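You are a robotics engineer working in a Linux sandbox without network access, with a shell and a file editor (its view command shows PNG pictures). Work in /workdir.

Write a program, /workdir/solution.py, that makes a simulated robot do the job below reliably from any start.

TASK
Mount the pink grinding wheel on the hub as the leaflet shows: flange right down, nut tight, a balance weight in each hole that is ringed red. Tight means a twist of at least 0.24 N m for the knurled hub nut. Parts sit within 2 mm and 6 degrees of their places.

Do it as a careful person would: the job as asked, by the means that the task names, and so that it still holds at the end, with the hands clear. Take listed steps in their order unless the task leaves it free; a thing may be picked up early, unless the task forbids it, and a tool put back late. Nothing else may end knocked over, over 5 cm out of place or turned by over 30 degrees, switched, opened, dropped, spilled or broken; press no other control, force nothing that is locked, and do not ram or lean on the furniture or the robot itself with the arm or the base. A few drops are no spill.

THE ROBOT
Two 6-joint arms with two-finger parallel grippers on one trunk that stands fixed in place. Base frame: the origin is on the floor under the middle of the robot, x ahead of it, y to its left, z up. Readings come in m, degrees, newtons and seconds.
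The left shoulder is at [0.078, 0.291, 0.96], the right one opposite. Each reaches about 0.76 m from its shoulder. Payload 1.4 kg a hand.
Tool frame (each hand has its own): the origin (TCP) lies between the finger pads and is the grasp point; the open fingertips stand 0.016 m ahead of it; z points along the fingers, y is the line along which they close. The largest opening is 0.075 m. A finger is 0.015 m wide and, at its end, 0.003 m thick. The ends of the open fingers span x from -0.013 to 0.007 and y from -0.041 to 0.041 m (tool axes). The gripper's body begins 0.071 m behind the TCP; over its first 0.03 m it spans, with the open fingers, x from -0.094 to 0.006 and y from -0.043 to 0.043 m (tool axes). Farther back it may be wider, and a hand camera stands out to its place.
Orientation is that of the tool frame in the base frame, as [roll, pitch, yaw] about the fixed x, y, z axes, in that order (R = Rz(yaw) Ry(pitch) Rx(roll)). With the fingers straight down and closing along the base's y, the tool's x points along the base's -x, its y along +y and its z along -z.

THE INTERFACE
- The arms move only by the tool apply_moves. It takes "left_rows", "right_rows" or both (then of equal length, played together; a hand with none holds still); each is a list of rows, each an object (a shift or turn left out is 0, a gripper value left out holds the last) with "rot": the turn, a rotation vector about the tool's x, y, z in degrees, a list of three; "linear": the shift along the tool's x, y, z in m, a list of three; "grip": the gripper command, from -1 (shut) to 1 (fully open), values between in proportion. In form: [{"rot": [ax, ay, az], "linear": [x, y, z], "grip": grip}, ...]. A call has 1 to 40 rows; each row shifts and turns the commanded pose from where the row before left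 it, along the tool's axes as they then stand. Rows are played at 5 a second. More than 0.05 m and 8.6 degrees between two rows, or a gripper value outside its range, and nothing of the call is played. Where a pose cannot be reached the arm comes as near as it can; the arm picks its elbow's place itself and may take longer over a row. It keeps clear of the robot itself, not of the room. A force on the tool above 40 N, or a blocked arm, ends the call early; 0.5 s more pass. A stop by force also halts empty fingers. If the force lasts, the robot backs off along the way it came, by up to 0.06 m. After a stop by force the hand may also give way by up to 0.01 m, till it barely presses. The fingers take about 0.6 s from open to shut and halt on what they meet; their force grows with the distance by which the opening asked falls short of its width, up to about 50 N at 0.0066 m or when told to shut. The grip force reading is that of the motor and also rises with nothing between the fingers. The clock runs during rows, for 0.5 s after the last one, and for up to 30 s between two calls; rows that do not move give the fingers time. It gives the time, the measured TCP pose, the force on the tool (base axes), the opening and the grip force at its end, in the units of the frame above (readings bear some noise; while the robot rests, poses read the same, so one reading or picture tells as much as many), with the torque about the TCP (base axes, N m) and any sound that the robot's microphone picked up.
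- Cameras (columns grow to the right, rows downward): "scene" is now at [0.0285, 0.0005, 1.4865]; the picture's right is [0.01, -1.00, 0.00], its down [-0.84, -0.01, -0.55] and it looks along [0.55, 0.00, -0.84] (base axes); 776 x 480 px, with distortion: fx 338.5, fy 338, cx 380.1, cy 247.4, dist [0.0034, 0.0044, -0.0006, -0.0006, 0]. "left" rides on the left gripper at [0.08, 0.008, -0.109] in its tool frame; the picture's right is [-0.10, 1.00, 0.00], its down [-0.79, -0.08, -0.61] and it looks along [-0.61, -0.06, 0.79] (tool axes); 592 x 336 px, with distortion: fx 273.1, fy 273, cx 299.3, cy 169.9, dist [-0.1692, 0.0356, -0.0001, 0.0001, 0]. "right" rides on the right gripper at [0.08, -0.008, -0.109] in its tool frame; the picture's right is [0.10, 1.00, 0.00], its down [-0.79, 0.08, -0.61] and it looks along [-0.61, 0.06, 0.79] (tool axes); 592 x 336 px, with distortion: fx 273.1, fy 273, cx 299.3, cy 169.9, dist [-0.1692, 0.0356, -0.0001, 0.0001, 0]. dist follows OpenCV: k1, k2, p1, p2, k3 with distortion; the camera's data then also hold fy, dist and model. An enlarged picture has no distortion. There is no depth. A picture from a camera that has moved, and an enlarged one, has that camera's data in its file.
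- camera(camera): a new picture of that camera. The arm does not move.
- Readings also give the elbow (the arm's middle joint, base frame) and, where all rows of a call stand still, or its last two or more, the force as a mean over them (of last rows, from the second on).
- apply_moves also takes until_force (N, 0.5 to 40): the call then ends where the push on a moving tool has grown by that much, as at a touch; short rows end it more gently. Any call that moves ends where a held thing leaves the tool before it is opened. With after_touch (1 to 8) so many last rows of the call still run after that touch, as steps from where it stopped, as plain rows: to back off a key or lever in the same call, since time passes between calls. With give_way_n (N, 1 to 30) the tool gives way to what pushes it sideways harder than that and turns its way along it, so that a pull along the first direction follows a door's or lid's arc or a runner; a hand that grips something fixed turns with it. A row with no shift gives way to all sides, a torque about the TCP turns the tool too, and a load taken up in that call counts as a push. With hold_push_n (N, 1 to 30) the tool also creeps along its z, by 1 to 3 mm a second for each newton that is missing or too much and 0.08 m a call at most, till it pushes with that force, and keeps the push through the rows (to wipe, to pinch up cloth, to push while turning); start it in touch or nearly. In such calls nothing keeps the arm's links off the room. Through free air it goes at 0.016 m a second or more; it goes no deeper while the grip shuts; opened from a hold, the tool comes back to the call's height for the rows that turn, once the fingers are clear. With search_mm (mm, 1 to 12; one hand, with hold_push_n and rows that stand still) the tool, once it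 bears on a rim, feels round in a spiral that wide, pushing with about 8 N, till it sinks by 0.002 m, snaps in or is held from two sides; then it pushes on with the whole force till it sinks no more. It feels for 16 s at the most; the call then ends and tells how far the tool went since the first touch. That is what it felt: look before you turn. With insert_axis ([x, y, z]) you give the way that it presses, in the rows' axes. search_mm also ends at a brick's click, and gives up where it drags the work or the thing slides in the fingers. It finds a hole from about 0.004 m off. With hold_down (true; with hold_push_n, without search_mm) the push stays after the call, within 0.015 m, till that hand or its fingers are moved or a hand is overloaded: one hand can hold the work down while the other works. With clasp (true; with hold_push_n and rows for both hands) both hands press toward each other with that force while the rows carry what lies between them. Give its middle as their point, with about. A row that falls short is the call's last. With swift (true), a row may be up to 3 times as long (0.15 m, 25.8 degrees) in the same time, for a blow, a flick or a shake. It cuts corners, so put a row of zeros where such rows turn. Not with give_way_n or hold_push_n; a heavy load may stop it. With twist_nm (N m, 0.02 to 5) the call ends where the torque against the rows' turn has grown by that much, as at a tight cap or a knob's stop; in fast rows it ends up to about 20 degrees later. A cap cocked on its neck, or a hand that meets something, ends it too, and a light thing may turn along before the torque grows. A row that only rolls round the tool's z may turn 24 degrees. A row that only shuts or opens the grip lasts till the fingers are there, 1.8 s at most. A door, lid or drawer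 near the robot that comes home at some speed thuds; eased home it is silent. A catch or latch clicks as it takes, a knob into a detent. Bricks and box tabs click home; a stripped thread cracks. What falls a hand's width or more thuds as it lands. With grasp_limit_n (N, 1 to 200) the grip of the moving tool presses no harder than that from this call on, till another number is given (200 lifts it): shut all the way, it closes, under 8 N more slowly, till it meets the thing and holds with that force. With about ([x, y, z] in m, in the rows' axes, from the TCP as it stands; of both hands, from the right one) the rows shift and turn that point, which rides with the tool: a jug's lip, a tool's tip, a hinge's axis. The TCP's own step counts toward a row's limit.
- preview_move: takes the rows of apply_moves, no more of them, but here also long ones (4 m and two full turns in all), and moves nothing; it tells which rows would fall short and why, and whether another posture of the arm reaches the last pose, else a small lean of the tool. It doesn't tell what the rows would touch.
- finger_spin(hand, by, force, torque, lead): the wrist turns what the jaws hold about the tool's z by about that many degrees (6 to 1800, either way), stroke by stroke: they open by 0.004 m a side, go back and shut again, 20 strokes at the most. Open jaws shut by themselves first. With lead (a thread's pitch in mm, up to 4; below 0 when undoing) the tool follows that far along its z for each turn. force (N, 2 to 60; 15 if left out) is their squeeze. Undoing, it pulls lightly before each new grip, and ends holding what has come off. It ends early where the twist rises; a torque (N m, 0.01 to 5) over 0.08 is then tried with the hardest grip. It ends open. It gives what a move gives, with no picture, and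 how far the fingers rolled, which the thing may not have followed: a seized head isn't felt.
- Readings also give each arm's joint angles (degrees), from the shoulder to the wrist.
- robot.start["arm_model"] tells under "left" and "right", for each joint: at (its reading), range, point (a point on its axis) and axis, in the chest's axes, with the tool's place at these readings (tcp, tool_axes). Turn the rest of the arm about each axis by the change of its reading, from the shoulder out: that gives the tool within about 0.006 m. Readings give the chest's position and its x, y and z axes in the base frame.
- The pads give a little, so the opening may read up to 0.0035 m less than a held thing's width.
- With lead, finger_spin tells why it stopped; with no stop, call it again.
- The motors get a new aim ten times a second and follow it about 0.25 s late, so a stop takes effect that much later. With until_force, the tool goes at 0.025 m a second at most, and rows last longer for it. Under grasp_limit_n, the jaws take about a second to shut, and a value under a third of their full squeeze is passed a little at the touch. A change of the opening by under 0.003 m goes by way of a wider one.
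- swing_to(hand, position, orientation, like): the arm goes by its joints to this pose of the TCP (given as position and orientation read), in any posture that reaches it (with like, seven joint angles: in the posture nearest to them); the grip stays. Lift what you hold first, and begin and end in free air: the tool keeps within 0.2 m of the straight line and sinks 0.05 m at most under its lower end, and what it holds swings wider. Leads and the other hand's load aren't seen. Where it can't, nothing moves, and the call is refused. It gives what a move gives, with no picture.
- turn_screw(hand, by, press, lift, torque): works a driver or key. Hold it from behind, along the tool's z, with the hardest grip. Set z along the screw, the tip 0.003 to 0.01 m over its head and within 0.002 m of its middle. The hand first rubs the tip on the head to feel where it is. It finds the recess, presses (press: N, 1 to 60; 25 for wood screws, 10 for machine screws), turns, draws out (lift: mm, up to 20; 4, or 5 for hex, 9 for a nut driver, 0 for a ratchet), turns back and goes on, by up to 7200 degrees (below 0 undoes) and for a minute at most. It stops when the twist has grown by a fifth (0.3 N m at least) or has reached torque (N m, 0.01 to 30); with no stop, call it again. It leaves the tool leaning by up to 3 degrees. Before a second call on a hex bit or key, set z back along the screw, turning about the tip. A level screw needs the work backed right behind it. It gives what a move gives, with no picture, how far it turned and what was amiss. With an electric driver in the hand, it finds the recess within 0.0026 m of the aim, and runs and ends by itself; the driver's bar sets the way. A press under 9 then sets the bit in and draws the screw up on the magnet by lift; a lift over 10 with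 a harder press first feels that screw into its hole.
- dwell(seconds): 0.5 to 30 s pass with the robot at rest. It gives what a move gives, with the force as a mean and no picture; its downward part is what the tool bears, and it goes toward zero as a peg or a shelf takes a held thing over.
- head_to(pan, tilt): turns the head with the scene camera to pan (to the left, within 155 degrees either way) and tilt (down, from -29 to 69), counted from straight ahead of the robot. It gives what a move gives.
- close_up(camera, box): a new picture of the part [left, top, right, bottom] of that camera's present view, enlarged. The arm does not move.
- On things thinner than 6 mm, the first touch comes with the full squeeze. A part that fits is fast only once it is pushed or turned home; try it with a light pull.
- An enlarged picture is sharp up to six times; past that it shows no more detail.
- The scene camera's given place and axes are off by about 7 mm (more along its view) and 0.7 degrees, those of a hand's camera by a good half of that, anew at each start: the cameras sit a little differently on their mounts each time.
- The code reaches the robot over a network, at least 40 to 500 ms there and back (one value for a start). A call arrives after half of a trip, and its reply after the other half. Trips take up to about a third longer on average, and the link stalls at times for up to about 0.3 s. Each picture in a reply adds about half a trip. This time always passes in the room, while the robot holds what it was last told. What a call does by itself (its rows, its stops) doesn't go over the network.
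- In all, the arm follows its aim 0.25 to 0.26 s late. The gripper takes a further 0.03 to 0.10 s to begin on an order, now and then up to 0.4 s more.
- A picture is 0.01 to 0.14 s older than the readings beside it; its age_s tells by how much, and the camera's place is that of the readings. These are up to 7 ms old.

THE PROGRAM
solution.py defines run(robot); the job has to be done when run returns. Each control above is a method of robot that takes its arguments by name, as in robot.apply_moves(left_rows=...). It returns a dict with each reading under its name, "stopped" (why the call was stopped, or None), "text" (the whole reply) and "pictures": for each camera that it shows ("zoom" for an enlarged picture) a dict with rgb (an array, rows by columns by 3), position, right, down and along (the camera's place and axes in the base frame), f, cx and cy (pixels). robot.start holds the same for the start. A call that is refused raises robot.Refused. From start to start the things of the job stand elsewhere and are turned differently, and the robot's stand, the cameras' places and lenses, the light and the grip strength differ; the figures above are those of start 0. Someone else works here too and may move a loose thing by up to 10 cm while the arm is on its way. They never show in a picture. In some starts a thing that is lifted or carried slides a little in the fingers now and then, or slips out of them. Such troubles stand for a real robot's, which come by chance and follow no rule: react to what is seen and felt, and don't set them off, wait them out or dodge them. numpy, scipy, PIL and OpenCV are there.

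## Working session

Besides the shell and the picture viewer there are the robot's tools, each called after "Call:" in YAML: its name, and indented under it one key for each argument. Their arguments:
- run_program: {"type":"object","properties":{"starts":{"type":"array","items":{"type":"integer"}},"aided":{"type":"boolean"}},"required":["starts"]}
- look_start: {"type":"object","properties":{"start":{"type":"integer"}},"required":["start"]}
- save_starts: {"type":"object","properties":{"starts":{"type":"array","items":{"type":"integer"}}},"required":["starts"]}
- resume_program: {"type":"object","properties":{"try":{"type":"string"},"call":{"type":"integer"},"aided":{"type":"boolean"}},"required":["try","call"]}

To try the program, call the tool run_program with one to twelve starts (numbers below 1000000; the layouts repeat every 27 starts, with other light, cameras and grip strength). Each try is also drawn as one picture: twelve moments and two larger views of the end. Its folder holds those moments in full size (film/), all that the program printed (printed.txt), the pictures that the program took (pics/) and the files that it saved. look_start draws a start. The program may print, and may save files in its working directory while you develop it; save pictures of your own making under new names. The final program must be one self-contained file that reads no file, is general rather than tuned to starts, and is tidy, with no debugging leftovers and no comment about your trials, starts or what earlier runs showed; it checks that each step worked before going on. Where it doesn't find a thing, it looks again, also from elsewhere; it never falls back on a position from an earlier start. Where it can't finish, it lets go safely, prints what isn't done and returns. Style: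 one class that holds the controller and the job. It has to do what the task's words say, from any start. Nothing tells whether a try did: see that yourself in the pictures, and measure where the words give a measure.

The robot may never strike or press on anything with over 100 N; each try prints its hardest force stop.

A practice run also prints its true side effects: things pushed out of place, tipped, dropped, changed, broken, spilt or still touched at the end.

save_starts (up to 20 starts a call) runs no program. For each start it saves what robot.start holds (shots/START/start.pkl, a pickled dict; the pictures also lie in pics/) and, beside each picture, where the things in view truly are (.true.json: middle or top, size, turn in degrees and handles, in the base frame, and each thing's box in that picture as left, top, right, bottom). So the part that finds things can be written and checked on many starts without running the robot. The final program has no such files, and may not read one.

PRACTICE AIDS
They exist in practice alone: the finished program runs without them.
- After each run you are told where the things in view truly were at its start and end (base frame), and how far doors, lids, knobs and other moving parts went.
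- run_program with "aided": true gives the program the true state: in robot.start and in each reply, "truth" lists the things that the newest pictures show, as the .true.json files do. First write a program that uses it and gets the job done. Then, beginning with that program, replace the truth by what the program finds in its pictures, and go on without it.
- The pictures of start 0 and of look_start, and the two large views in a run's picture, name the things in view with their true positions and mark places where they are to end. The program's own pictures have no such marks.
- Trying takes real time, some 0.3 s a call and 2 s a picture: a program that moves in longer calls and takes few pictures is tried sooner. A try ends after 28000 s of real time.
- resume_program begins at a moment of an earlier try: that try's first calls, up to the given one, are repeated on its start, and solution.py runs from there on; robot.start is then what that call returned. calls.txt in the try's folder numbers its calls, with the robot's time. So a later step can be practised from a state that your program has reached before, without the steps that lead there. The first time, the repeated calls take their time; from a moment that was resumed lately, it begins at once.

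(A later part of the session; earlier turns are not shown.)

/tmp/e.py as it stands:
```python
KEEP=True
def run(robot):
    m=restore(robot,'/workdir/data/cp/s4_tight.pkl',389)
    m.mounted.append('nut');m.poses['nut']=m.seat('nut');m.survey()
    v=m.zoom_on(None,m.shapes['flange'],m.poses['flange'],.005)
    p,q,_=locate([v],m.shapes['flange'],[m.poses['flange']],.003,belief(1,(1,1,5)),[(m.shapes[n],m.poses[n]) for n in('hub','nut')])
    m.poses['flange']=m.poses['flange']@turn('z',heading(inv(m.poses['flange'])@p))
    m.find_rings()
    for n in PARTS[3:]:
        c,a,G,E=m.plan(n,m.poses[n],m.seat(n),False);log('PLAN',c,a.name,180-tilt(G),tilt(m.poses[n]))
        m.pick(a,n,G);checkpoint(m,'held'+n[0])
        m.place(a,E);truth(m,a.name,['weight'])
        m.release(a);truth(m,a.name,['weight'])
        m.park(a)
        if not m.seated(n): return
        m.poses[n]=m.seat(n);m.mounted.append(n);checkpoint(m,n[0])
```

```bash
cd /workdir; ls; wc -l src/*.py; ls runs 2>/dev/null | tail -5; cat tools/build.sh; cat tools/dev.py
```

```text
data
pics
runs
shots
solution.py
src
start0
tools
  137 src/a_geom.py
  216 src/b_vision.py
  115 src/c_arm.py
  334 src/d_class.py
  211 src/e_look.py
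   70 src/f_plan.py
  149 src/g_handle.py
   63 src/h_nut.py
   56 src/i_job.py
 1351 total
028_start4
029_start4
030_start4
031_start4
032_start4
#!/bin/bash
# build.sh            -> final solution.py
# build.sh dev [e.py] -> with logging hooks (and an experiment's run())
cd /workdir
if [ "$1" = dev ]; then cat src/*.py tools/dev.py $2 > solution.py; else cat src/*.py > solution.py; fi
python3 -c "import ast;ast.parse(open('solution.py').read())"

# ======== dev hooks
import pickle,time,traceback,os
np.set_printoptions(precision=2,suppress=True,linewidth=200)
_LOG=[None];_N=[0];_M=[None];_FITS=[]
def log(*a):
    if _LOG[0] is None: _LOG[0]=open('log.txt','w')
    print(f'[{_N[0]} t{_M[0].state["t"] if _M[0] else 0}]',*a,file=_LOG[0],flush=True)
def mm(step): return np.r_[step[:3]*1000,np.degrees(step[3:])].round(1)
class _Count:
    def __init__(s,r): s.r=r;s.start=r.start;s.Refused=r.Refused
    def __getattr__(s,n):
        def f(**k):
            _N[0]+=1
            r=getattr(s.r,n)(**k)
            extra=[l for l in r.get('text','').split('\n') if l and not l.startswith(('t:','stops so','left_','right_','chest','head pan','left joints','right joints'))]
            if extra and n not in('close_up','camera'): log('TEXT',n,extra)
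            if r.get('truth'): s.truth=r['truth']
            return r
        return f
_init=WheelMounter.__init__
def _i(self,robot):
    _LOG[0]=None;_N[0]=0;_init(self,_Count(robot));_M[0]=self
WheelMounter.__init__=_i
_locate=locate
def locate(views,body,guesses,span,prior,others=()):
    r=_locate(views,body,guesses,span,prior,others)
    nm=([k for k,v in _M[0].shapes.items() if v is body]+['x'])[0].split()[-1]
    log('  fit',nm,'q %.2f'%r[1],'d',mm(gap(guesses[0],r[0])),'at',(r[0][:3,3]*1000).round(1),'tilt %.1f'%tilt(r[0]))
    ims=[]
    for v in views:
        im=v['rgb'][...,::-1].copy()
        for P,c in((guesses[0],(255,0,255)),(r[0],(0,255,0))):
            for u,w in outline(v,body,P,others)[1][::(3 if c[0] else 1)]:
                if 0<=u<im.shape[1]-1 and 0<=w<im.shape[0]-1: im[int(w):int(w)+2,int(u):int(u)+2]=c
        ims.append(cv2.resize(im,(592,336)) if len(views)>1 else im)
    cv2.imwrite('fit%04d_%s.jpg'%(_N[0],nm),np.hstack(ims))
    if KEEP: pickle.dump(([{k:x for k,x in v.items() if k not in('toned','edges')} for v in views],body,guesses,span,prior,others),open('fit%04d_%s.pkl'%(_N[0],nm),'wb'))
    return r
KEEP=False
def _wrap(name,after=None,before=None):
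    f=getattr(WheelMounter,name,None)
    if f is None: return
    def g(self,*a,**k):
        b=before(self,*a,**k) if before else None
        r=f(self,*a,**k)
        if after: after(self,r,b,*a,**k)
        return r
    setattr(WheelMounter,name,g)
_wrap('tap',lambda s,r,b,arm,step:log('    tap',step,'got',s.joints(arm)-b),lambda s,arm,step:s.joints(arm))
_wrap('follow',lambda s,r,b,arm,path,*a,**k:log('    follow',arm.name[0],len(np.atleast_2d(path)),s.joints(arm).round(0),'err',s.joints(arm)-np.atleast_2d(path)[-1],'bias',arm.bias.round(1),'lag',arm.lag.round(1)))
_wrap('settle',lambda s,r,b,arm,goal,*a,**k:log('  settle',_N[0]-b,'calls, left',mm(gap(s.tool(arm)@arm.hold,goal))),lambda *a,**k:_N[0])
_wrap('sight',lambda s,r,b,arm,*a:log('  SIGHT from seat',mm(gap(s.seat(arm.held),r))[:3],'axis',np.degrees(r[:2,2]*np.sign(r[2,2])).round(1),'yaw %.1f'%heading(inv(s.seat(arm.held))@r)))
_wrap('dip',lambda s,r,b,arm,d:log('    dip',d,'got',s.joints(arm)-b,'lead',arm.command-s.joints(arm)-s.sag(arm,s.joints(arm))),lambda s,arm,d:s.joints(arm))
_wrap('work_in',lambda s,r,b,arm,d:log('    work_in got',s.joints(arm)-b,'lead',arm.command-s.joints(arm)-s.sag(arm,s.joints(arm))),lambda s,arm,d:s.joints(arm))
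_wrap('twist_to',lambda s,r,b,arm,p,**k:log('  TWIST',len(p),r if r is None else round(r,2),'Mz',s.state[arm.name+'_moment'][2],'nut h %.1f'%((s.poses['nut']-s.seat('nut'))[2,3]*1000)))
_wrap('seated',lambda s,r,b,n:log('SEATED',n,r))
_wrap('grip',lambda s,r,b,arm,*a,**k:log('  grip',a,s.opening(arm),s.state[arm.name+'_grasp_force']))
_wrap('reconcile',lambda s,r,b,arm,*a:log('  reconcile',arm.zero,arm.offset[:3,3]*1000,'res',[mm(gap(s.tool(arm,q)@x,p)) for q,x,p in arm.sightings]))
for _n in('survey','calibrate','pick','place','screw','set_down','release'):
    _wrap(_n,None,lambda s,*a,_n=_n,**k:log(_n.upper(),[getattr(x,'name',x) for x in a if not isinstance(x,np.ndarray)]))
def checkpoint(m,tag):
    pickle.dump({k:v for k,v in m.__dict__.items() if k not in('robot','state')},open(f'cp_{tag}.pkl','wb'));log('CHECKPOINT',tag)
def restore(robot,path,n=0):
    m=WheelMounter.__new__(WheelMounter);m.__dict__=pickle.load(open(path,'rb'));m.robot=_Count(robot);m.state=robot.start;_M[0]=m;_N[0]=n;return m
def truth(m,cam='scene',names=('wheel','flange','nut','weight')):
    r=m.robot.camera(camera=cam);t=r.get('truth') or []
    t=t['things'] if isinstance(t,dict) else t
    for x in t:
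        if x['name'].split()[-1] in names: log('TRUTH',x['name'],x['centre'],'yaw',x['yaw'],'tilt',x['tilt'])
```

```bash
cd /workdir; cat src/a_geom.py src/b_vision.py
```

```text
"""Mounts the grinding wheel, flange, nut and balance weights on the hub.

Parts are located by fitting their outlines to enlarged pictures. The scene camera
gives the common frame; each look with a hand camera tells how far that arm truly is
from its readings. Lengths are in metres, except in the shape tables (millimetres).
"""
from contextlib import suppress
from types import SimpleNamespace

import cv2
import numpy as np
from numpy.linalg import inv, norm
from scipy.optimize import least_squares
from scipy.spatial import ConvexHull
from scipy.spatial.transform import Rotation


# ---------------------------------------------------------------- frames

def shift(x=0.0, y=0.0, z=0.0):
    pose = np.eye(4)
    pose[:3, 3] = x, y, z
    return pose


def turn(axis, degrees):
    """Turn about 'x', 'y' or 'z'; an array of angles gives an array of poses."""
    angle = np.radians(degrees)
    i, j = {'x': (1, 2), 'y': (2, 0), 'z': (0, 1)}[axis]
    pose = np.tile(np.eye(4), np.shape(angle) + (1, 1))
    pose[..., i, i] = pose[..., j, j] = np.cos(angle)
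    pose[..., j, i], pose[..., i, j] = np.sin(angle), -np.sin(angle)
    return pose


def carry(pose, points):
    """Points given in a frame, as seen from that frame's parent."""
    if pose.ndim > 2:
        return points @ np.swapaxes(pose[..., :3, :3], -1, -2) + pose[..., None, :3, 3]
    return np.asarray(points) @ pose[:3, :3].T + pose[:3, 3]


def gap(start, end):
    """Shift and rotation vector (parent axes) that take one pose to another."""
    rotation = Rotation.from_matrix(end[:3, :3] @ start[:3, :3].T)
    return np.r_[end[:3, 3] - start[:3, 3], rotation.as_rotvec()]


def moved(pose, step):
    """The pose after a shift and a turn about its own origin, as given by gap."""
    result = shift(*(pose[:3, 3] + step[:3]))
    result[:3, :3] = Rotation.from_rotvec(step[3:]).as_matrix() @ pose[:3, :3]
    return result


def tilt(pose):
    return np.degrees(np.arccos(np.clip(pose[2, 2], -1, 1)))


def heading(pose):
    return np.degrees(np.arctan2(pose[1, 0] - pose[0, 1], pose[0, 0] + pose[1, 1]))


def upright(pose):
    return shift(*pose[:3, 3]) @ turn('z', heading(pose))


def belief(millimetres, degrees, axes=np.eye(4)):
    """Information matrix of a pose known to these spreads along the given axes."""
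    spread = np.r_[np.ones(3) * millimetres / 1000, np.radians(np.ones(3) * degrees)]
    basis = np.kron(np.eye(2), axes[:3, :3])
    return basis @ np.diag(spread ** -2.0) @ basis.T


# ---------------------------------------------------------------- shapes
# solids: (bore radius, [(radius, z), ...]) bodies of revolution
# rings:  (radius, z, x, y) circular edges
# sides:  (radius, z from, z to) cylinder walls, seen as two straight edges
# lines:  straight edges through the listed corners
# mark:   (x, z, degrees between the places where it may be) the red mark that shows the flat

def shape(solids=(), rings=(), sides=(), lines=(), mark=None):
    return dict(solids=list(solids), rings=[(*ring, 0, 0)[:4] for ring in rings],
                sides=list(sides), lines=list(lines), mark=mark)


def stacked(lower, upper, height):
    return shape(
        lower['solids'] + [(bore, [(r, z + height) for r, z in profile])
                           for bore, profile in upper['solids']],
        lower['rings'] + [(r, z + height, x, y) for r, z, x, y in upper['rings']],
        lower['sides'] + [(r, a + height, b + height) for r, a, b in upper['sides']])


FLANGE_HOLES = [(30.5 * np.cos(a), 30.5 * np.sin(a)) for a in np.radians(range(0, 360, 45))]
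SHAPES = dict(
    hub=shape(
        [(0, [(52, 0), (52, 10.5), (50.5, 12), (18, 12.01), (18, 53.99), (38, 54), (38, 62),
              (15.7, 62.01), (15.7, 75.2), (13.7, 77), (9.5, 77.01), (9.5, 99), (8, 99.01),
              (8, 116.3), (7, 117.3)])],
        [(52, 0), (52, 10.5), (18, 12.1), (38, 53.9), (38, 62), (15.7, 62.1), (15.7, 75.2),
         (7, 117.3), (4, 12.4, 40, 0)],
        [(52, 0, 10), (18, 12, 54), (38, 54, 62), (15.7, 62, 75), (8, 100, 116)],
        mark=(42, 12.4, 2)),
    wheel=shape(
        [(17, [(62.5, -8), (62.5, 8)])],
        [(r, side * z) for r, z in ((62.5, 8.01), (40.1, 8.05), (17.1, 8.05)) for side in (-1, 1)],
        [(62.5, -8, 8)]),
    flange=shape(
        [(10.3, [(38, 0.6), (38, 9.4), (37.4, 10), (16.5, 10.01), (16.5, 21.4), (15.9, 22)])],
        [(38, 0.6), (38, 9.45), (16.5, 10.4), (15.9, 22.05)]
        + [(3.4, 10.1, x, y) for x, y in FLANGE_HOLES],
        [(38, 0.6, 9.4), (16.5, 10.4, 21.4)],
        mark=(13, 22, 45)),
    nut=shape(
        [(8.4, [(11.6, 0), (11.6, 4.99), (14.9, 5), (15.7, 5.7), (15.7, 15.1), (14.9, 16)])],
        [(8.56, -0.05), (11.7, 0.5), (15.8, 5.7), (15.8, 15.1), (15, 16.05), (8.56, 16.05)],
        [(15.9, 5.7, 15.1)]),
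    weight=shape(
        [(0, [(2.45, 0), (2.45, 6.99), (5.5, 7), (6, 7.65), (6, 21.9), (5, 22.9)])],
        [(2.5, 0.55), (6, 7.65), (6, 21.9), (5, 22.93)],
        [(2.5, 0.5, 7), (6, 7.6, 22)]),
)
FINGER_SLANT = [(-9.4, 14), (-17.8, 5), (-24.5, -5), (-34, -20), (-44.3, -35)]    # x, z
FINGER_BACK = [(3.2, 14), (5.1, 4), (6.6, -6), (13.7, -25), (24.2, -50)]    # thickness, z
FINGER_END = 16.5


def finger_shape(opening):
    lines, half = [], opening * 500
    for side in (-1, 1):
        lines += [[(x, side * half, z) for x, z in FINGER_SLANT],
                  [(4, side * (half + t), z) for t, z in FINGER_BACK],
                  [(4, side * (half + t), FINGER_END) for t in (0.3, 1.1, 2)]]
    return shape(lines=lines)


# ---------------------------------------------------------------- pictures
# A view is a picture's dict with 'pose' (right, down, along, position) added.

RED, BLUE, YELLOW, WHITE = (1, -2, 1), (-1, 0, 1), (-1, 3, -2), (-2, 0, 3)    # see tint


def as_view(picture, frame=np.eye(4)):
    pose = np.eye(4)
    pose[:3] = np.transpose([picture[key] for key in ('right', 'down', 'along', 'position')])
    return dict(picture, pose=inv(frame) @ pose)


def project(view, points):
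    local = (points - view['pose'][:3, 3]) @ view['pose'][:3, :3]
    flat = local[..., :2] / np.maximum(local[..., 2:], 0.01)
    k1, k2 = view.get('dist', (0, 0))[:2]
    r2 = (flat ** 2).sum(-1, keepdims=True)
    return flat * (1 + k1 * r2 + k2 * r2 ** 2) * view['f'] + (view['cx'], view['cy'])


def on_level(view, pixels, height):
    """Where the rays through pixels of an undistorted view meet a level plane."""
    flat = (np.asarray(pixels, float) - (view['cx'], view['cy'])) / view['f']
    rays = np.concatenate([flat, np.ones_like(flat[..., :1])], -1) @ view['pose'][:3, :3].T
    return view['pose'][:3, 3] + rays * (height - view['pose'][2, 3]) / rays[..., 2:]


def sample(image, pixels):
    grid = pixels.reshape(len(pixels), -1, 2).astype(np.float32)
    values = cv2.remap(image, grid[..., 0], grid[..., 1], cv2.INTER_LINEAR,
                       borderMode=cv2.BORDER_REPLICATE)
    return values.reshape(pixels.shape[:-1] + image.shape[2:])


def visible(view, points, bodies):
    """Which points neither the fingers nor any (shape, pose) of bodies hide."""
    rays = view['pose'][:3, 3] - points
    rays /= norm(rays, axis=1, keepdims=True)
    probes = points[:, None] + rays[:, None] * np.geomspace(0.0005, 0.13, 44)[:, None]
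    hidden = np.zeros(len(points), bool)
    for body, pose in bodies:
        local = carry(inv(pose), probes) * 1000
        radius = np.hypot(local[..., 0], local[..., 1])
        for bore, profile in body['solids']:
            outer, heights = np.transpose(profile)
            inside = radius < np.interp(local[..., 2], heights, outer, 0, 0) - 0.03
            hidden |= (inside & (radius >= bore)).any(1)
    if 'fingers' in view:
        hidden |= sample(view['fingers'], project(view, points)) > 0
    return ~hidden


def outline(view, body, pose, others=()):
    """Points on a shape's visible edges, their pixels and the edges' normals there."""
    eye = carry(inv(pose), view['pose'][:3, 3]) * 1000
    density = view['f'] / norm(eye) / 5
    points, tangents, lines = [], [], list(body['lines'])
    for r, z, x, y in body['rings']:
        a = np.linspace(0, 2 * np.pi, int(np.clip(2 * np.pi * r * density, 10, 140)), False)
        points.append(np.c_[x + r * np.cos(a), y + r * np.sin(a), z + 0 * a])
        tangents.append(np.c_[-np.sin(a), np.cos(a), 0 * a])
    for r, low, high in body['sides']:
        for side in (-1, 1):
            a = np.arctan2(eye[1], eye[0]) + side * np.arccos(r / max(r, norm(eye[:2])))
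            lines.append([(r * np.cos(a), r * np.sin(a), z) for z in (low, high)])
    for corners in map(np.array, lines):
        for a, b in zip(corners, corners[1:]):
            count = int(np.clip(norm(b - a) * density, 2, 30))
            points.append(np.linspace(a, b, count + 2)[1:-1])
            tangents.append(np.tile((b - a) / norm(b - a), (count, 1)))
    points = carry(pose, np.vstack(points) / 1000)
    shown = visible(view, points, [(body, pose), *others])
    points, tangents = points[shown], np.vstack(tangents)[shown] @ pose[:3, :3].T
    pixels = project(view, points)
    normals = (project(view, points + 1e-5 * tangents) - pixels)[:, ::-1] * (1, -1)
    return points, pixels, normals / (norm(normals, axis=1, keepdims=True) + 1e-12)


def toned(rgb):
    return cv2.GaussianBlur(16 * np.sqrt(rgb.astype(np.float32) + 8), (0, 0), 0.7)


def edge_offsets(view, pixels, normals, reach):
    """Distance along each normal to the likeliest edge, and that edge's weight."""
    if 'toned' not in view:
        view['toned'] = toned(view['rgb'])
    steps = np.arange(-reach - 1, reach + 1.1, 0.5)
    across = pixels[:, None] + normals[:, None] * steps[:, None]
    along = (normals[:, ::-1] * (1, -1))[:, None]
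    colour = sum(sample(view['toned'], across + along * d) for d in (-2, 0, 2)) / 3
    slope = norm(colour[:, 2:] - colour[:, :-2], axis=2)
    before, here, after, steps = slope[:, :-2], slope[:, 1:-1], slope[:, 2:], steps[2:-2]
    peaks = (here > before) & (here >= after) & (here > 2.5)
    best = (peaks * np.sqrt(here) * np.exp(-(steps / reach) ** 2)).argmax(1)
    at = np.arange(len(pixels)), best
    fine = 0.25 * (before - after)[at] / np.minimum((before + after - 2 * here)[at], -1e-6)
    return np.where(peaks[at], steps[best] + fine, 0), peaks[at] * np.minimum(here[at] / 10, 1)


def edge_equations(view, body, pose, others, reach):
    points, pixels, normals = outline(view, body, pose, others)
    height, width = view['rgb'].shape[:2]
    inside = ((pixels > 2) & (pixels < (width - 3, height - 3))).all(1)
    points, pixels, normals = points[inside], pixels[inside], normals[inside]
    if not len(points):
        return np.zeros((0, 6)), np.zeros(0), np.zeros(0)
    pull = np.stack([((project(view, points + step) - pixels) * normals).sum(1) * 1e6
                     for step in np.eye(3) * 1e-6], 1)
    return (np.c_[pull, np.cross(points - pose[:3, 3], pull)],
            *edge_offsets(view, pixels, normals, reach))


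def refine(views, body, pose, expected, prior, others=(), reaches=(9, 7, 5, 4, 3, 2.5, 2.5)):
    """Fits a shape to the edges near it: pose, share of matched edge, information."""
    for reach in reaches:
        parts = [edge_equations(view, body, pose, others, reach) for view in views]
        rows, offsets, weights = map(np.concatenate, zip(*parts))
        step = np.zeros(6)
        for spread in reach * np.array([0.5, 0.5, 0.25, 0.25, 0.25]):
            trust = weights / (1 + ((offsets - rows @ step) / spread) ** 2) ** 2 / spread
            information = rows.T @ (rows * trust[:, None])
            step = np.linalg.solve(information + prior,
                                   rows.T @ (trust * offsets) + prior @ gap(pose, expected))
        pose = moved(pose, step)
    matched = np.sqrt(weights) @ (np.abs(offsets - rows @ step) < 0.9)
    return pose, matched / (len(weights) + 10), information


def edge_maps(view):
    """At half size, how clearly an edge faces each of twelve directions."""
    if 'edges' not in view:
        image = toned(cv2.resize(view['rgb'], None, fx=0.5, fy=0.5, interpolation=cv2.INTER_AREA))
        dx, dy = cv2.Sobel(image, -1, 1, 0) / 8, cv2.Sobel(image, -1, 0, 1) / 8
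        power = (dx ** 2 + dy ** 2).sum(2) + 1e-6
        shares = [((dx * np.cos(a) + dy * np.sin(a)) ** 2).sum(2) / power
                  for a in np.arange(12, dtype=np.float32) * np.float32(np.pi / 12)]
        view['edges'] = [cv2.GaussianBlur(share ** 4 * power / (power + 12), (0, 0), 1)
                         for share in shares]
    return view['edges']


def slide(view, body, pose, span, others=()):
    """Best matches of a shape shifted across and along the view by up to span."""
    eye, axes = view['pose'][:3, 3], view['pose'][:3, :3]
    depth = (pose[:3, 3] - eye) @ axes[:, 2]
    half = int(np.clip(span * view['f'] / depth / 2, 2, 110))
    maps = [np.pad(edges, half, constant_values=0.15) for edges in edge_maps(view)]
    size, found = np.array(view['edges'][0].shape[::-1]), []
    count = min(int(span / depth / 0.03), 4)
    for scale in 1 + 0.03 * np.arange(-count, count + 1):
        trial = shift(*(pose[:3, 3] - eye) * (scale - 1)) @ pose
        points, pixels, normals = outline(view, body, trial, others)
        cells = np.round(pixels / 2 - 0.25).astype(int)
        inside = ((cells >= 0) & (cells < size)).all(1)
        if inside.sum() < 8:
            continue
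        bins = np.round(np.arctan2(normals[:, 1], normals[:, 0]) / np.pi * 12).astype(int) % 12
        score = sum(maps[k][v:v + 2 * half + 1, u:u + 2 * half + 1]
                    for (u, v), k in zip(cells[inside], bins[inside])) / inside.sum()
        v, u = np.unravel_index(score.argmax(), score.shape)
        metres = 2 * (points[inside].mean(0) - eye) @ axes[:, 2] / view['f']
        found.append((score.max(), shift(*axes[:, :2] @ (u - half, v - half) * metres) @ trial))
    return found


def locate(views, body, guesses, span, prior, others=()):
    """Searches around each guess, then refines the best matches; as refine."""
    found = [(score, pose, guess) for guess in guesses
             for score, pose in slide(views[0], body, guess, span, others)]
    found = sorted(found, key=lambda match: -match[0])[:3] or [(0, guesses[0], guesses[0])]
    return max((refine(views, body, pose, guess, prior, others) for _, pose, guess in found),
               key=lambda fit: fit[1])


def tint(view, mix, blur=1.0):
    """A mix of the logarithms of red, green and blue, counted from the picture's median."""
    smooth = cv2.GaussianBlur(view['rgb'].astype(np.float32), (0, 0), blur)
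    values = np.log(smooth + 10) @ np.float32(mix)
    return values - np.median(values)


def patch(view, pixels):
    """Mask of the convex patch around pixels."""
    mask = np.zeros(view['rgb'].shape[:2], np.uint8)
    cv2.fillConvexPoly(mask, cv2.convexHull(np.int32(pixels)), 1)
    return cv2.dilate(mask, np.ones((7, 7), np.uint8)) > 0


def spots(values, size, count):
    """Pixels of the strongest blobs of about that radius."""
    score = cv2.GaussianBlur(values, (0, 0), size / 2) - cv2.GaussianBlur(values, (0, 0), size * 1.5)
    for _ in range(count):
        _, strength, _, pixel = cv2.minMaxLoc(score)
        if strength > 0.04:
            yield pixel
        cv2.circle(score, pixel, int(2 * size), 0, -1)


def regions(mask, least):
    """Pixels of a mask's connected regions that are wider than least, largest first."""
    mask = cv2.morphologyEx(np.uint8(mask), cv2.MORPH_OPEN, np.ones((least, least), np.uint8))
    contours, _ = cv2.findContours(mask, cv2.RETR_EXTERNAL, cv2.CHAIN_APPROX_NONE)
    return [contour[:, 0] for contour in sorted(contours, key=cv2.contourArea, reverse=True)]


def redness(view, pose, points):
    """Mean redness over each group of points, given in millimetres in a part's frame."""
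    return sample(tint(view, RED), project(view, carry(pose, np.array(points) / 1000))).mean(-1)


def face_mark(view, body, pose, degrees=None):
    """The pose turned about its axis so that the shape's red mark lies on the one seen."""
    x, z, pitch = body['mark']
    spins = turn('z', np.arange(0, 360, degrees or pitch))
    marks = carry(spins, [(x + d, 0, z) for d in (-1, 0, 1)])
    return pose @ spins[redness(view, pose, marks).argmax()]
```

```bash
cd /workdir; cat src/c_arm.py src/d_class.py
```

```text
# ---------------------------------------------------------------- arm geometry
# Joints, in degrees: swing, shoulder, elbow, wrist pitch, wrist yaw, roll.

LOWEST = np.array([-140, -88, 22, -88, -88, -118])
HIGHEST = np.array([140, 118, 175, 88, 88, 118])
SHOULDER, UPPER_ARM, FOREARM, CRANK, WRIST = 0.02, 0.264, 0.245, 0.06, 0.074
HAND = shift(0.044, 0, 0.1663)
FOREARM_POINTS = np.linspace((0, 0, 0), (0, 0, -0.12), 4)    # within 4.5 cm of these
RAISE = np.array([0, -5, 1, 0, 0, 0])    # lifts the hand by about 4 cm
PEDESTAL = (-4.84, 0, 5, 0.893)    # the robot's own base plate, as a post: x, y, radius, top
BACKLASH = np.array([0.17, 0, 0, 0, 0.1, 0.07])    # the motors' play to either side
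SOFTNESS = np.array([0.72, 0.72, 0.72, 5.7, 5.7, 5.7])    # degrees for a newton metre
ROUGHNESS = np.array([0.05, 0.13, 0.16, 0.04, 0.04, 0.5])    # scatter of the smallest steps


def forearm_end(arm, joints):
    return (shift(*arm.base) @ turn('z', joints[..., 0]) @ shift(SHOULDER)
            @ turn('y', joints[..., 1]) @ shift(z=UPPER_ARM)
            @ turn('y', joints[..., 2]) @ shift(-CRANK, 0, FOREARM))


def forward(arm, joints):
    return (forearm_end(arm, joints) @ turn('y', joints[..., 3]) @ shift(z=WRIST)
            @ turn('x', joints[..., 4]) @ turn('z', joints[..., 5]) @ HAND)


def inverse(arm, pose):
    """Joint angles for tool poses; not a number where a pose is too far away."""
    x, y, z = np.moveaxis((pose @ inv(HAND))[..., :3, 3] - arm.base, -1, 0)
    swing = np.arctan2(y, x)
    local = turn('z', -np.degrees(swing)) @ pose
    pitch = (np.arctan2(local[..., 0, 2], local[..., 2, 2]) + 0.5) % (2 * np.pi) - 0.5
    out, up = np.hypot(x, y) - SHOULDER - WRIST * np.sin(pitch), z - WRIST * np.cos(pitch)
    link = np.hypot(FOREARM, CRANK)
    with np.errstate(invalid='ignore'):
        bend = np.arccos((out ** 2 + up ** 2 - UPPER_ARM ** 2 - link ** 2) / (2 * UPPER_ARM * link))
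    shoulder = np.arctan2(out, up) - np.arctan2(np.sin(bend), UPPER_ARM / link + np.cos(bend))
    elbow = bend + np.arctan2(CRANK, FOREARM)
    return np.degrees(np.stack([swing, shoulder, elbow, pitch - shoulder - elbow,
                                -np.arcsin(np.clip(local[..., 1, 2], -1, 1)),
                                np.arctan2(local[..., 1, 0], local[..., 1, 1])], -1))


def margin(joints):
    """Degrees to the nearest joint limit."""
    return np.nan_to_num(np.minimum(joints - LOWEST, HIGHEST - joints).min(-1), nan=-90)


def jacobian(arm, joints, point=np.eye(4)):
    """How a frame riding on the tool shifts and turns for a degree of each joint."""
    poses = forward(arm, joints + np.vstack([np.zeros(6), np.eye(6) * 0.01])) @ point
    return np.transpose([gap(poses[0], pose) * 100 for pose in poses[1:]])


def leaning(azimuth, lean):
    """Tool pointing down, its fingertips swung by lean towards azimuth."""
    return turn('z', azimuth) @ turn('y', 180 - lean)


def finger_sections(opening):
    """Corners of cuts across both fingers, from tip to root, in the tool frame."""
    return np.array([[[(x, side * (opening * 500 + t), z) for x in (slant, 5) for t in (0, thick)]
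                      for z, slant, thick in ((16.5, -8, 3), (4, -18, 5), (-6, -25, 6.6),
                                              (-25, -37, 14), (-50, -54, 25), (-71, -70, 25))]
                     for side in (-1, 1)]) / 1000


def hand_pieces(opening):
    """Convex pieces of the fingers, then the gripper's body, the wrist and the camera."""
    boxes = [((-94, -44, 6), (-45, 0, 45), (-71, -105)),
             ((-80, -44, -8), (-38, 38), (-135, -170, -205)),
             ((45, 70, 97), (-22, 22), (-95, -125))]
    return ([np.vstack(cuts) for finger in finger_sections(opening)
             for cuts in zip(finger, finger[1:])]
            + [np.stack(np.meshgrid(*box), -1).reshape(-1, 3) / 1000 for box in boxes])


def hand_points(opening):
    """Points on the hand and on the line of sight from its camera to the fingertips."""
    sight = np.linspace((0.008, 0, 0), (0.06, 0, -0.08), 9)
    return np.unique(np.vstack([*hand_pieces(opening), sight]), axis=0)


def hand_distance(points, opening):
    """Roughly how far points, given in the tool frame, lie outside the hand."""
    faces = [np.unique(ConvexHull(piece).equations.round(5), axis=0) for piece in hand_pieces(opening)]
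    return np.min([(points @ face[:, :3].T + face[:, 3]).max(-1) for face in faces], 0)


def part_points(body):
    """Points on the outside of a shape."""
    return np.array([(r * np.cos(a), r * np.sin(a), z) for _, profile in body['solids']
                     for r, z in profile for a in np.radians(range(0, 360, 30))]) / 1000


def posts_of(body, pose):
    """Upright posts (x, y, radius, top) that cover a shape."""
    if abs(pose[2, 2]) > 0.95:
        return [(*pose[:2, 3], r / 1000, pose[2, 3] + pose[2, 2] * z / 1000)
                for r, z in dict(body['solids'][0][1]).items()]
    return [(x, y, 0.004, z) for x, y, z in carry(pose, part_points(body)) if z >= pose[2, 3]]


def clearance(points, posts, slack=0):
    """Least distance from each set of points to the posts; below zero inside one."""
    least = np.full(points.shape[:-2], 0.05)
    low, high = points.reshape(-1, 3).min(0) - 0.1, points.reshape(-1, 3).max(0) + 0.1
    xs, ys, zs = np.moveaxis(points, -1, 0).astype(np.float32, order='C')
    for x, y, radius, top in np.float32(posts):
        if low[0] - radius < x < high[0] + radius and low[2] < top:
            aside = np.sqrt((xs - x) ** 2 + (ys - y) ** 2) - radius
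            least = np.minimum(least, (np.maximum(aside, zs - top) - np.float32(slack)).min(-1))
    return least


# ---------------------------------------------------------------- the job

PARTS = ('wheel', 'flange', 'nut', 'first weight', 'second weight')
# Colour, radius and height of the blob that betrays a part, and how far off its axis that lies.
CUES = dict(hub=(BLUE, 0.05, 0.02, 0.05), wheel=(BLUE, 0.035, 0.074, 0.05),
            flange=(RED, 0.006, 0.01, 0.04), nut=(BLUE, 0.015, 0.012, 0.015),
            weight=(YELLOW, 0.007, 0.015, 0.012))
CRADLE = shape([(0, [(70, -74), (70, -30)])])    # from the middle of the wheel standing in it
BENCH_HEIGHT = 0.75    # where the search for the hub begins
MATCHED = 0.45    # least share of a shape's edges that counts as seeing it


# By part: the height of its origin above the bench when mounted, the width that is gripped,
# and the openings that go round it and that let go of it.
SEATS = dict(wheel=0.07, flange=0.078, nut=0.1, weight=0.081)
WEIGHTS = dict(wheel=4.2, flange=4.1, nut=0.6, weight=0.2)
WIDTHS = dict(wheel=0.016, flange=0.033, nut=0.031, weight=0.012)
OPENINGS = dict(wheel=0.044, flange=0.052, nut=0.048, weight=0.028)
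RELEASES = dict(wheel=0.044, flange=0.046, nut=0.044, weight=0.02)
# The rims that a part passes on its way down: how far above its seat it meets each,
# how far towards the flat it keeps there, and how well it has to be lined up (millimetres).
RIMS = dict(wheel=[(55.3, 0, 2), (15.5, 0, 0.6)], flange=[(39.3, 1.2, 0.8), (21, 0.3, 0.6)],
            nut=[(17.3, 0, 0.5)], weight=[(7, 0, 0.35)])
# Heights above the seat: where the hand aims, where it may let go, and where a part counts as on.
DEPTHS = dict(wheel=(6, 10, 4), flange=(-4, 2, 1.3), nut=(5, 10.5, 11), weight=(-3, 4, 1.5))
TWIST = 0.42    # newton metres, safely above the 0.24 that count as tight
MOST_TURNS = 12
MOST_TRIES = 8    # for each part


def kind(name):
    return name.split()[-1]


def grasps(name):
    """Tool poses in a part's frame, by turn about the part and by lean; the cost of each lean."""
    turns = np.arange(0, 360, 7.5)[:, None]
    if name == 'wheel':
        leans = np.arange(-45, 46, 7.5)
        rim = (turn('z', turns) @ shift(-0.044) @ turn('z', leans) @ turn('y', 90) @ turn('z', 90)
               @ shift(0.002, 0, -0.0165))
        return np.vstack([rim, turn('x', 180) @ rim]), (leans / 40) ** 2
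    leans = np.arange(-50, 101, 5.0)
    lowest = dict(flange=12, nut=3.5, weight=10.5)[kind(name)]    # the fingertips' corner
    heights = lowest + 6.5 * np.cos(np.radians(leans)) + 7 * np.abs(np.sin(np.radians(leans)))
    return (np.array([shift(z=height / 1000) for height in heights]) @ leaning(turns, leans)
            @ shift(0.002, 0, -0.01), ((leans - 15) / 20) ** 2)


class WheelMounter:
    """Controller and job. A step that fails raises RuntimeError and is tried afresh."""

    def __init__(self, robot):
        self.robot = robot
        self.arms = [self.describe(name) for name in ('left', 'right')]
        self.note(robot.start)
        for arm in self.arms:
            arm.command = inverse(arm, arm.reading)
            arm.lens = as_view(robot.start['pictures'][arm.name], arm.reading)
        self.scene = as_view(robot.start['pictures']['scene'])
        self.shapes = {name: SHAPES[kind(name)] for name in ('hub', *PARTS)}
        self.poses = {}
        self.mounted = []
        self.ringed = []
        self.threaded = self.tight = False    # the nut
        self.bench = BENCH_HEIGHT
        self.cradle = []
        self.clutter = []

    def describe(self, name):
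        start = self.robot.start
        points = np.add(start['arm_model'][name]['point'], start['chest position'])
        return SimpleNamespace(
            name=name, base=np.r_[points[0, :2], points[1, 2]],
            zero=np.zeros(6), stand=np.eye(4), sightings=[],    # true pose against readings
            offset=np.eye(4),    # stand, as corrected by the latest look
            lag=np.array([0.5, 1.2, 1.0, 1.2, 1.3, 1.1]), bias=np.zeros(6),    # see sag and lead
            doubt=np.tile(np.eye(2) * 0.1, (6, 1, 1)),    # covariance of bias and lag
            kick=np.zeros((2, 6)),    # learnt extra for a tap, backwards and forwards
            origin=None,    # offset and the part's pose when it was picked up
            held=None, hold=np.eye(4))    # the part in the hand, and its pose in the tool frame

    # ------------------------------------------------------------ moving

    def note(self, reply):
        self.state = reply
        for arm in self.arms:
            arm.reading = shift(*reply[arm.name + '_position'])
            angles = reply[arm.name + '_orientation']
            arm.reading[:3, :3] = Rotation.from_euler('xyz', angles, degrees=True).as_matrix()

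    @staticmethod
    def joints(arm):
        motors = inverse(arm, arm.reading)
        return motors - BACKLASH * np.tanh((arm.command - motors) / 0.15)

    def opening(self, arm):
        return self.state[arm.name + '_grip_width']

    def tool(self, arm, joints=None):
        """Where the tool truly is, now or at the given joint readings."""
        return arm.offset @ forward(arm, (self.joints(arm) if joints is None else joints) + arm.zero)

    def joints_for(self, arm, pose):
        return inverse(arm, inv(arm.offset) @ pose) - arm.zero

    @staticmethod
    def sag(arm, joints):
        """How far the command has to lie off the joints to just hold them there."""
        if not arm.held:
            return arm.bias
        levers = np.degrees(jacobian(arm, joints, arm.hold)[2])
        return arm.bias + WEIGHTS[kind(arm.held)] * levers * SOFTNESS

    def nearest_joints(self, arm, pose):
        """Joint angles for a pose; at a joint's limit, its position counts before its turn."""
        sag = self.sag(arm, self.joints(arm))
        low, high = LOWEST - sag + arm.lag + 1, HIGHEST - sag - arm.lag - 1
        joints, goal = self.joints_for(arm, pose), pose @ arm.hold
        if ((low < joints) & (joints < high)).all():
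            return joints
        joints = np.clip(self.joints(arm) if np.isnan(joints).any() else joints, low, high)
        return least_squares(
            lambda x: gap(self.tool(arm, x) @ arm.hold, goal) * (50, 50, 50, 1, 1, 0.5),
            joints, bounds=(low, high)).x

    def play(self, arm, commands, **options):
        """Sends one row for each of the commanded joint angles; gives why it stopped, if it did."""
        commands = np.vstack([arm.command, np.clip(commands, LOWEST + 0.5, HIGHEST - 0.5)])
        poses = forward(arm, commands)
        steps = [gap(np.eye(4), inv(a) @ b) for a, b in zip(poses, poses[1:])]
        rows = [dict(linear=step[:3].tolist(), rot=np.degrees(step[3:]).tolist()) for step in steps]
        for first in range(0, len(rows), 40):
            options[arm.name + '_rows'] = rows[first:first + 40]
            self.note(self.robot.apply_moves(**options))
            stopped = self.state['stopped'] or 'out of reach' in self.state['text'] and 'out of reach'
            if stopped:
                break
        arm.command = commands[-1]
        lost = arm.held and self.opening(arm) < 0.004 and self.unload(arm)
        if stopped:
            self.take_command(arm)
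        if lost:
            raise RuntimeError(f'the {lost} slipped out of the fingers')
        return stopped

    def take_command(self, arm):
        """After a stop, makes the commanded pose a known one again."""
        joints = self.joints(arm)
        arm.command = np.clip(joints + self.sag(arm, joints), LOWEST + 0.5, HIGHEST - 0.5)
        pose = forward(arm, arm.command)
        angles = Rotation.from_matrix(pose[:3, :3]).as_euler('xyz', degrees=True)
        with suppress(self.robot.Refused):
            self.note(self.robot.swing_to(hand=arm.name, position=pose[:3, 3].tolist(),
                                          orientation=angles.tolist(),
                                          like=self.state[arm.name + '_joint angles']))

    @staticmethod
    def pace(arm, commands, speed):
        """Rows that run the command through the given joint angles at an even pace."""
        commands = np.vstack([arm.command, commands])
        fine = np.vstack([np.linspace(a, b, 12) for a, b in zip(commands, commands[1:])])
        poses = forward(arm, fine)
        steps = np.array([gap(a, b) for a, b in zip(poses, poses[1:])])
        way = np.maximum(norm(steps[:, :3], axis=1) / 0.035, norm(steps[:, 3:], axis=1) / 0.13)
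        way = np.r_[0, np.cumsum(np.maximum(way, np.abs(np.diff(fine, axis=0)).max(1) / 9))]
        marks = np.linspace(0, way[-1], int(way[-1] / speed) + 3)[1:]
        return list(np.transpose([np.interp(marks, way, joint) for joint in fine.T]))

    def lead(self, arm, path):
        """Commands that keep ahead of a path by what friction holds back, and the last ways."""
        commands, ways = [], np.zeros(6)
        for a, b in zip(path, path[1:]):
            ways = np.where(np.abs(b - a) > 0.1, np.sign(b - a), ways)
            commands += [joints + self.sag(arm, joints) + arm.lag * ways for joints in (a, b)]
        return commands, ways

    def follow(self, arm, path, speed=1.0):
        """Takes the joints along a path through free air and leaves them at ease."""
        path = np.vstack([self.joints(arm), path])
        for share in (1, 0.4):
            commands, ways = self.lead(arm, path)
            rows = self.pace(arm, commands, speed * share)
            stopped = self.play(arm, rows + [rows[-1], rows[-1], path[-1] + self.sag(arm, path[-1])])
            if not stopped:
                return self.learn(arm, path, ways, rows[-1])
            distances = norm(path - self.joints(arm), axis=1)
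            leg = (distances[:-1] + distances[1:] - norm(np.diff(path, axis=0), axis=1)).argmin()
            path = np.vstack([self.joints(arm), path[leg + 1:]])
        raise RuntimeError(f'the {arm.name} arm was {stopped}')

    def learn(self, arm, path, ways, command):
        """Updates bias and lag from how far the joints stayed behind at the end of a path."""
        joints = self.joints(arm)
        change = min(0.01 + 0.001 * np.ptp(path, axis=0).sum(), 0.08)
        arm.doubt += np.diag([2 if arm.held else 0.5, 1]) * change
        surprises = command - joints - self.sag(arm, joints) - arm.lag * ways
        for j in np.flatnonzero(ways):
            row, surprise = np.array([1, ways[j]]), surprises[j]
            if ((joints[j] - path[:, j]) * ways[j]).max() < 0.3:    # it never broke loose
                surprise = ways[j] * max(surprise * ways[j] - 0.3, 0)
            gain = arm.doubt[j] @ row / (row @ arm.doubt[j] @ row + 0.03)
            arm.bias[j] += gain[0] * surprise
            arm.lag[j] = np.clip(arm.lag[j] + gain[1] * surprise, 0.2, 3)
            arm.doubt[j] -= np.outer(gain, row @ arm.doubt[j])

    def tap(self, arm, step):
        """Moves stuck joints by a fraction of a degree with one short pulse of the command."""
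        before, ways = self.joints(arm), np.sign(step)
        side = np.int32(step > 0), np.arange(6)
        rest = before + self.sag(arm, before)
        pulse = ways * (1.4 * arm.lag + arm.kick[side]) + 2.2 * step
        self.play(arm, [rest, rest + pulse, rest, rest], swift=True)
        missed = (step - self.joints(arm) + before) * ways
        stuck = missed > 0.8 * np.abs(step)
        arm.kick[side] = np.clip(arm.kick[side] + np.clip(1.2 * missed + 0.15 * stuck, -0.4, 0.4),
                                 -1, 1.5)

    def settle(self, arm, goal, across, upward=1.5, angle=2.0, look=None):
        """Brings the held part, or else the tool, within these millimetres and degrees of goal."""
        scale = np.diag(1 / np.r_[np.array([across, across, upward]) / 1000, np.radians([angle] * 3)])
        if arm.held:    # what counts is where a dip will take it
            scale[:2, 2] = self.dip_step(arm, 1000 / across)[1][:2]
        for count in range(20):
            if look:
                look()
            joints = self.joints(arm)
            error = scale @ gap(self.tool(arm) @ arm.hold, goal)
            if np.abs(error).max() < max(1, count / 10):
                return
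            slopes = scale @ jacobian(arm, joints + arm.zero, arm.hold)
            step = self.easiest_step(slopes, error, joints + self.sag(arm, joints), arm.lag)
            if not step.any():
                return
            if np.abs(step).max() > 1.2:
                self.follow(arm, joints + step * (np.abs(step) > 0.4), 0.4)
            else:
                self.tap(arm, step)

    @staticmethod
    def easiest_step(slopes, error, joints, lag):
        """The joint step that cancels an error with the fewest and the finest joints."""
        options = []
        for used in np.ndindex(*[2] * 6):
            part = slopes * used
            step = np.linalg.solve(part.T @ part + np.eye(6) * 0.05, part.T @ error)
            scatter = norm(part, axis=0) * (ROUGHNESS + 0.15 * np.minimum(np.abs(step), 1))
            command = joints + step + np.sign(step) * (lag + 0.5)
            if not ((command > HIGHEST) & (step > 0) | (command < LOWEST) & (step < 0)).any():
                options.append((np.hypot(norm(error - part @ step), norm(scatter)), step))
        return min(options, key=lambda option: option[0])[1]

    def line(self, arm, pose):
        """Joint angles along the straight line from the tool to a pose."""
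        start = self.tool(arm)
        step = gap(start, pose)
        shares = np.linspace(0, 1, int(norm(step[:3]) / 0.04) + 2)[1:]
        return [self.nearest_joints(arm, moved(start, step * share)) for share in shares]

    def straight(self, arm, pose):
        self.follow(arm, self.line(arm, pose), 0.4)

    def dip_step(self, arm, depth):
        """The shoulder's turn that lowers the held part by depth, and the shift that it gives."""
        slope = jacobian(arm, self.joints(arm) + arm.zero, arm.hold)[:3, 1]
        return -depth / slope[2], -depth * slope / slope[2]

    def dip(self, arm, depth):
        """Lowers or lifts by the shoulder alone, so that friction keeps the other joints put."""
        joints, command = self.joints(arm), arm.command.copy()
        command[1] = (joints + self.sag(arm, joints) + np.sign(depth) * arm.lag)[1]
        command[1] += self.dip_step(arm, depth)[0]
        self.play(arm, self.pace(arm, command, 0.1) + [command])

    def work_in(self, arm, goal):
        """Presses the held part towards a pose, wiggling the joints so that nothing sticks."""
        start, end = self.joints(arm), self.nearest_joints(arm, goal @ inv(arm.hold))
        rows = np.arange(1, 31)[:, None]
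        wiggle = np.sin(2 * np.pi * (rows / (5, 1, 7.5, 6, 6, 5) + (0, 0.25, 0, 0, 0.25, 0.25)))
        fading = np.clip(np.minimum(rows, 30 - rows) / 4, 0, 1)
        self.play(arm, start + (end - start) * np.minimum(rows / 18, 1) + self.sag(arm, end)
                  + 1.3 * arm.lag * wiggle * fading)

    def ease(self, arm):
        """Takes all push off the arm where it stands."""
        joints = self.joints(arm)
        self.play(arm, self.pace(arm, joints + self.sag(arm, joints), 0.3))

    def room(self, arm, joints, opening, without, doubt=0):
        """How far the arm and its load stay from all things but one, at each set of joint angles.

        With doubt, points count as that much closer for each metre from the fingers' ends.
        """
        def slack(points):
            return doubt * np.clip(norm(points, axis=-1) - 0.04, 0, 0.08)

        tools, hand = self.tool(arm, joints), hand_points(opening)
        if arm.held:
            hand = np.vstack([hand, carry(arm.hold, part_points(self.shapes[arm.held]))])
        posts, spikes = [(0, 0, 9, self.bench), PEDESTAL, *self.clutter], []
        for name in self.poses.keys() - {without}:
            posts += posts_of(self.shapes[name], self.poses[name])
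            if name not in ('wheel', 'flange'):    # slim enough to get between the hand's points
                spikes += list(carry(self.poses[name], part_points(self.shapes[name])[-24::4]))
        spikes = carry(inv(tools), np.array(spikes))
        forearm = carry(arm.offset @ forearm_end(arm, joints + arm.zero), FOREARM_POINTS)
        return np.min([clearance(carry(tools, hand), posts, slack(hand)),
                       clearance(forearm, posts, 0.045),
                       (hand_distance(spikes, opening) - slack(spikes)).min(-1)], 0)

    def travel(self, arm, goal):
        """Goes to joint angles by the lowest way that keeps hand and load clear of things."""
        start, raises = self.joints(arm), np.array(list(np.ndindex(6, 6)))
        paths = np.array([[start, start + RAISE * a, goal + RAISE * b, goal] for a, b in raises])
        fine = np.hstack([np.linspace(paths[:, i], paths[:, i + 1], count, axis=1)
                          for i, count in enumerate((5, 30, 5))])
        room = self.room(arm, fine, self.opening(arm), arm.held)
        wanted = np.minimum(room[0, 0] + 0.001 * norm(fine - start, axis=2),
                            room[0, -1] + 0.001 * norm(fine - goal, axis=2))
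        best = (1000 * (np.minimum(wanted, 0.04) - room).max(1) + raises.sum(1)).argmin()
        self.follow(arm, paths[best][[False, *raises[best] > 0, True]], 0.7 if arm.held else 1)

    def park(self, arm):
        aside = np.array([np.sign(arm.base[1]) * 50, -5, 85, 80, 0, 0])
        if np.abs(self.joints(arm) - aside).max() > 8:
            self.travel(arm, aside)
        arm.offset = arm.stand

    def grip(self, arm, opening, force=200):
        """Sets the opening; at zero the fingers shut with at most that force."""
        rows = [dict(grip=min(opening / 0.0375 - 1, 1)), {}]
        self.note(self.robot.apply_moves(**{arm.name + '_rows': rows}, grasp_limit_n=force))
```

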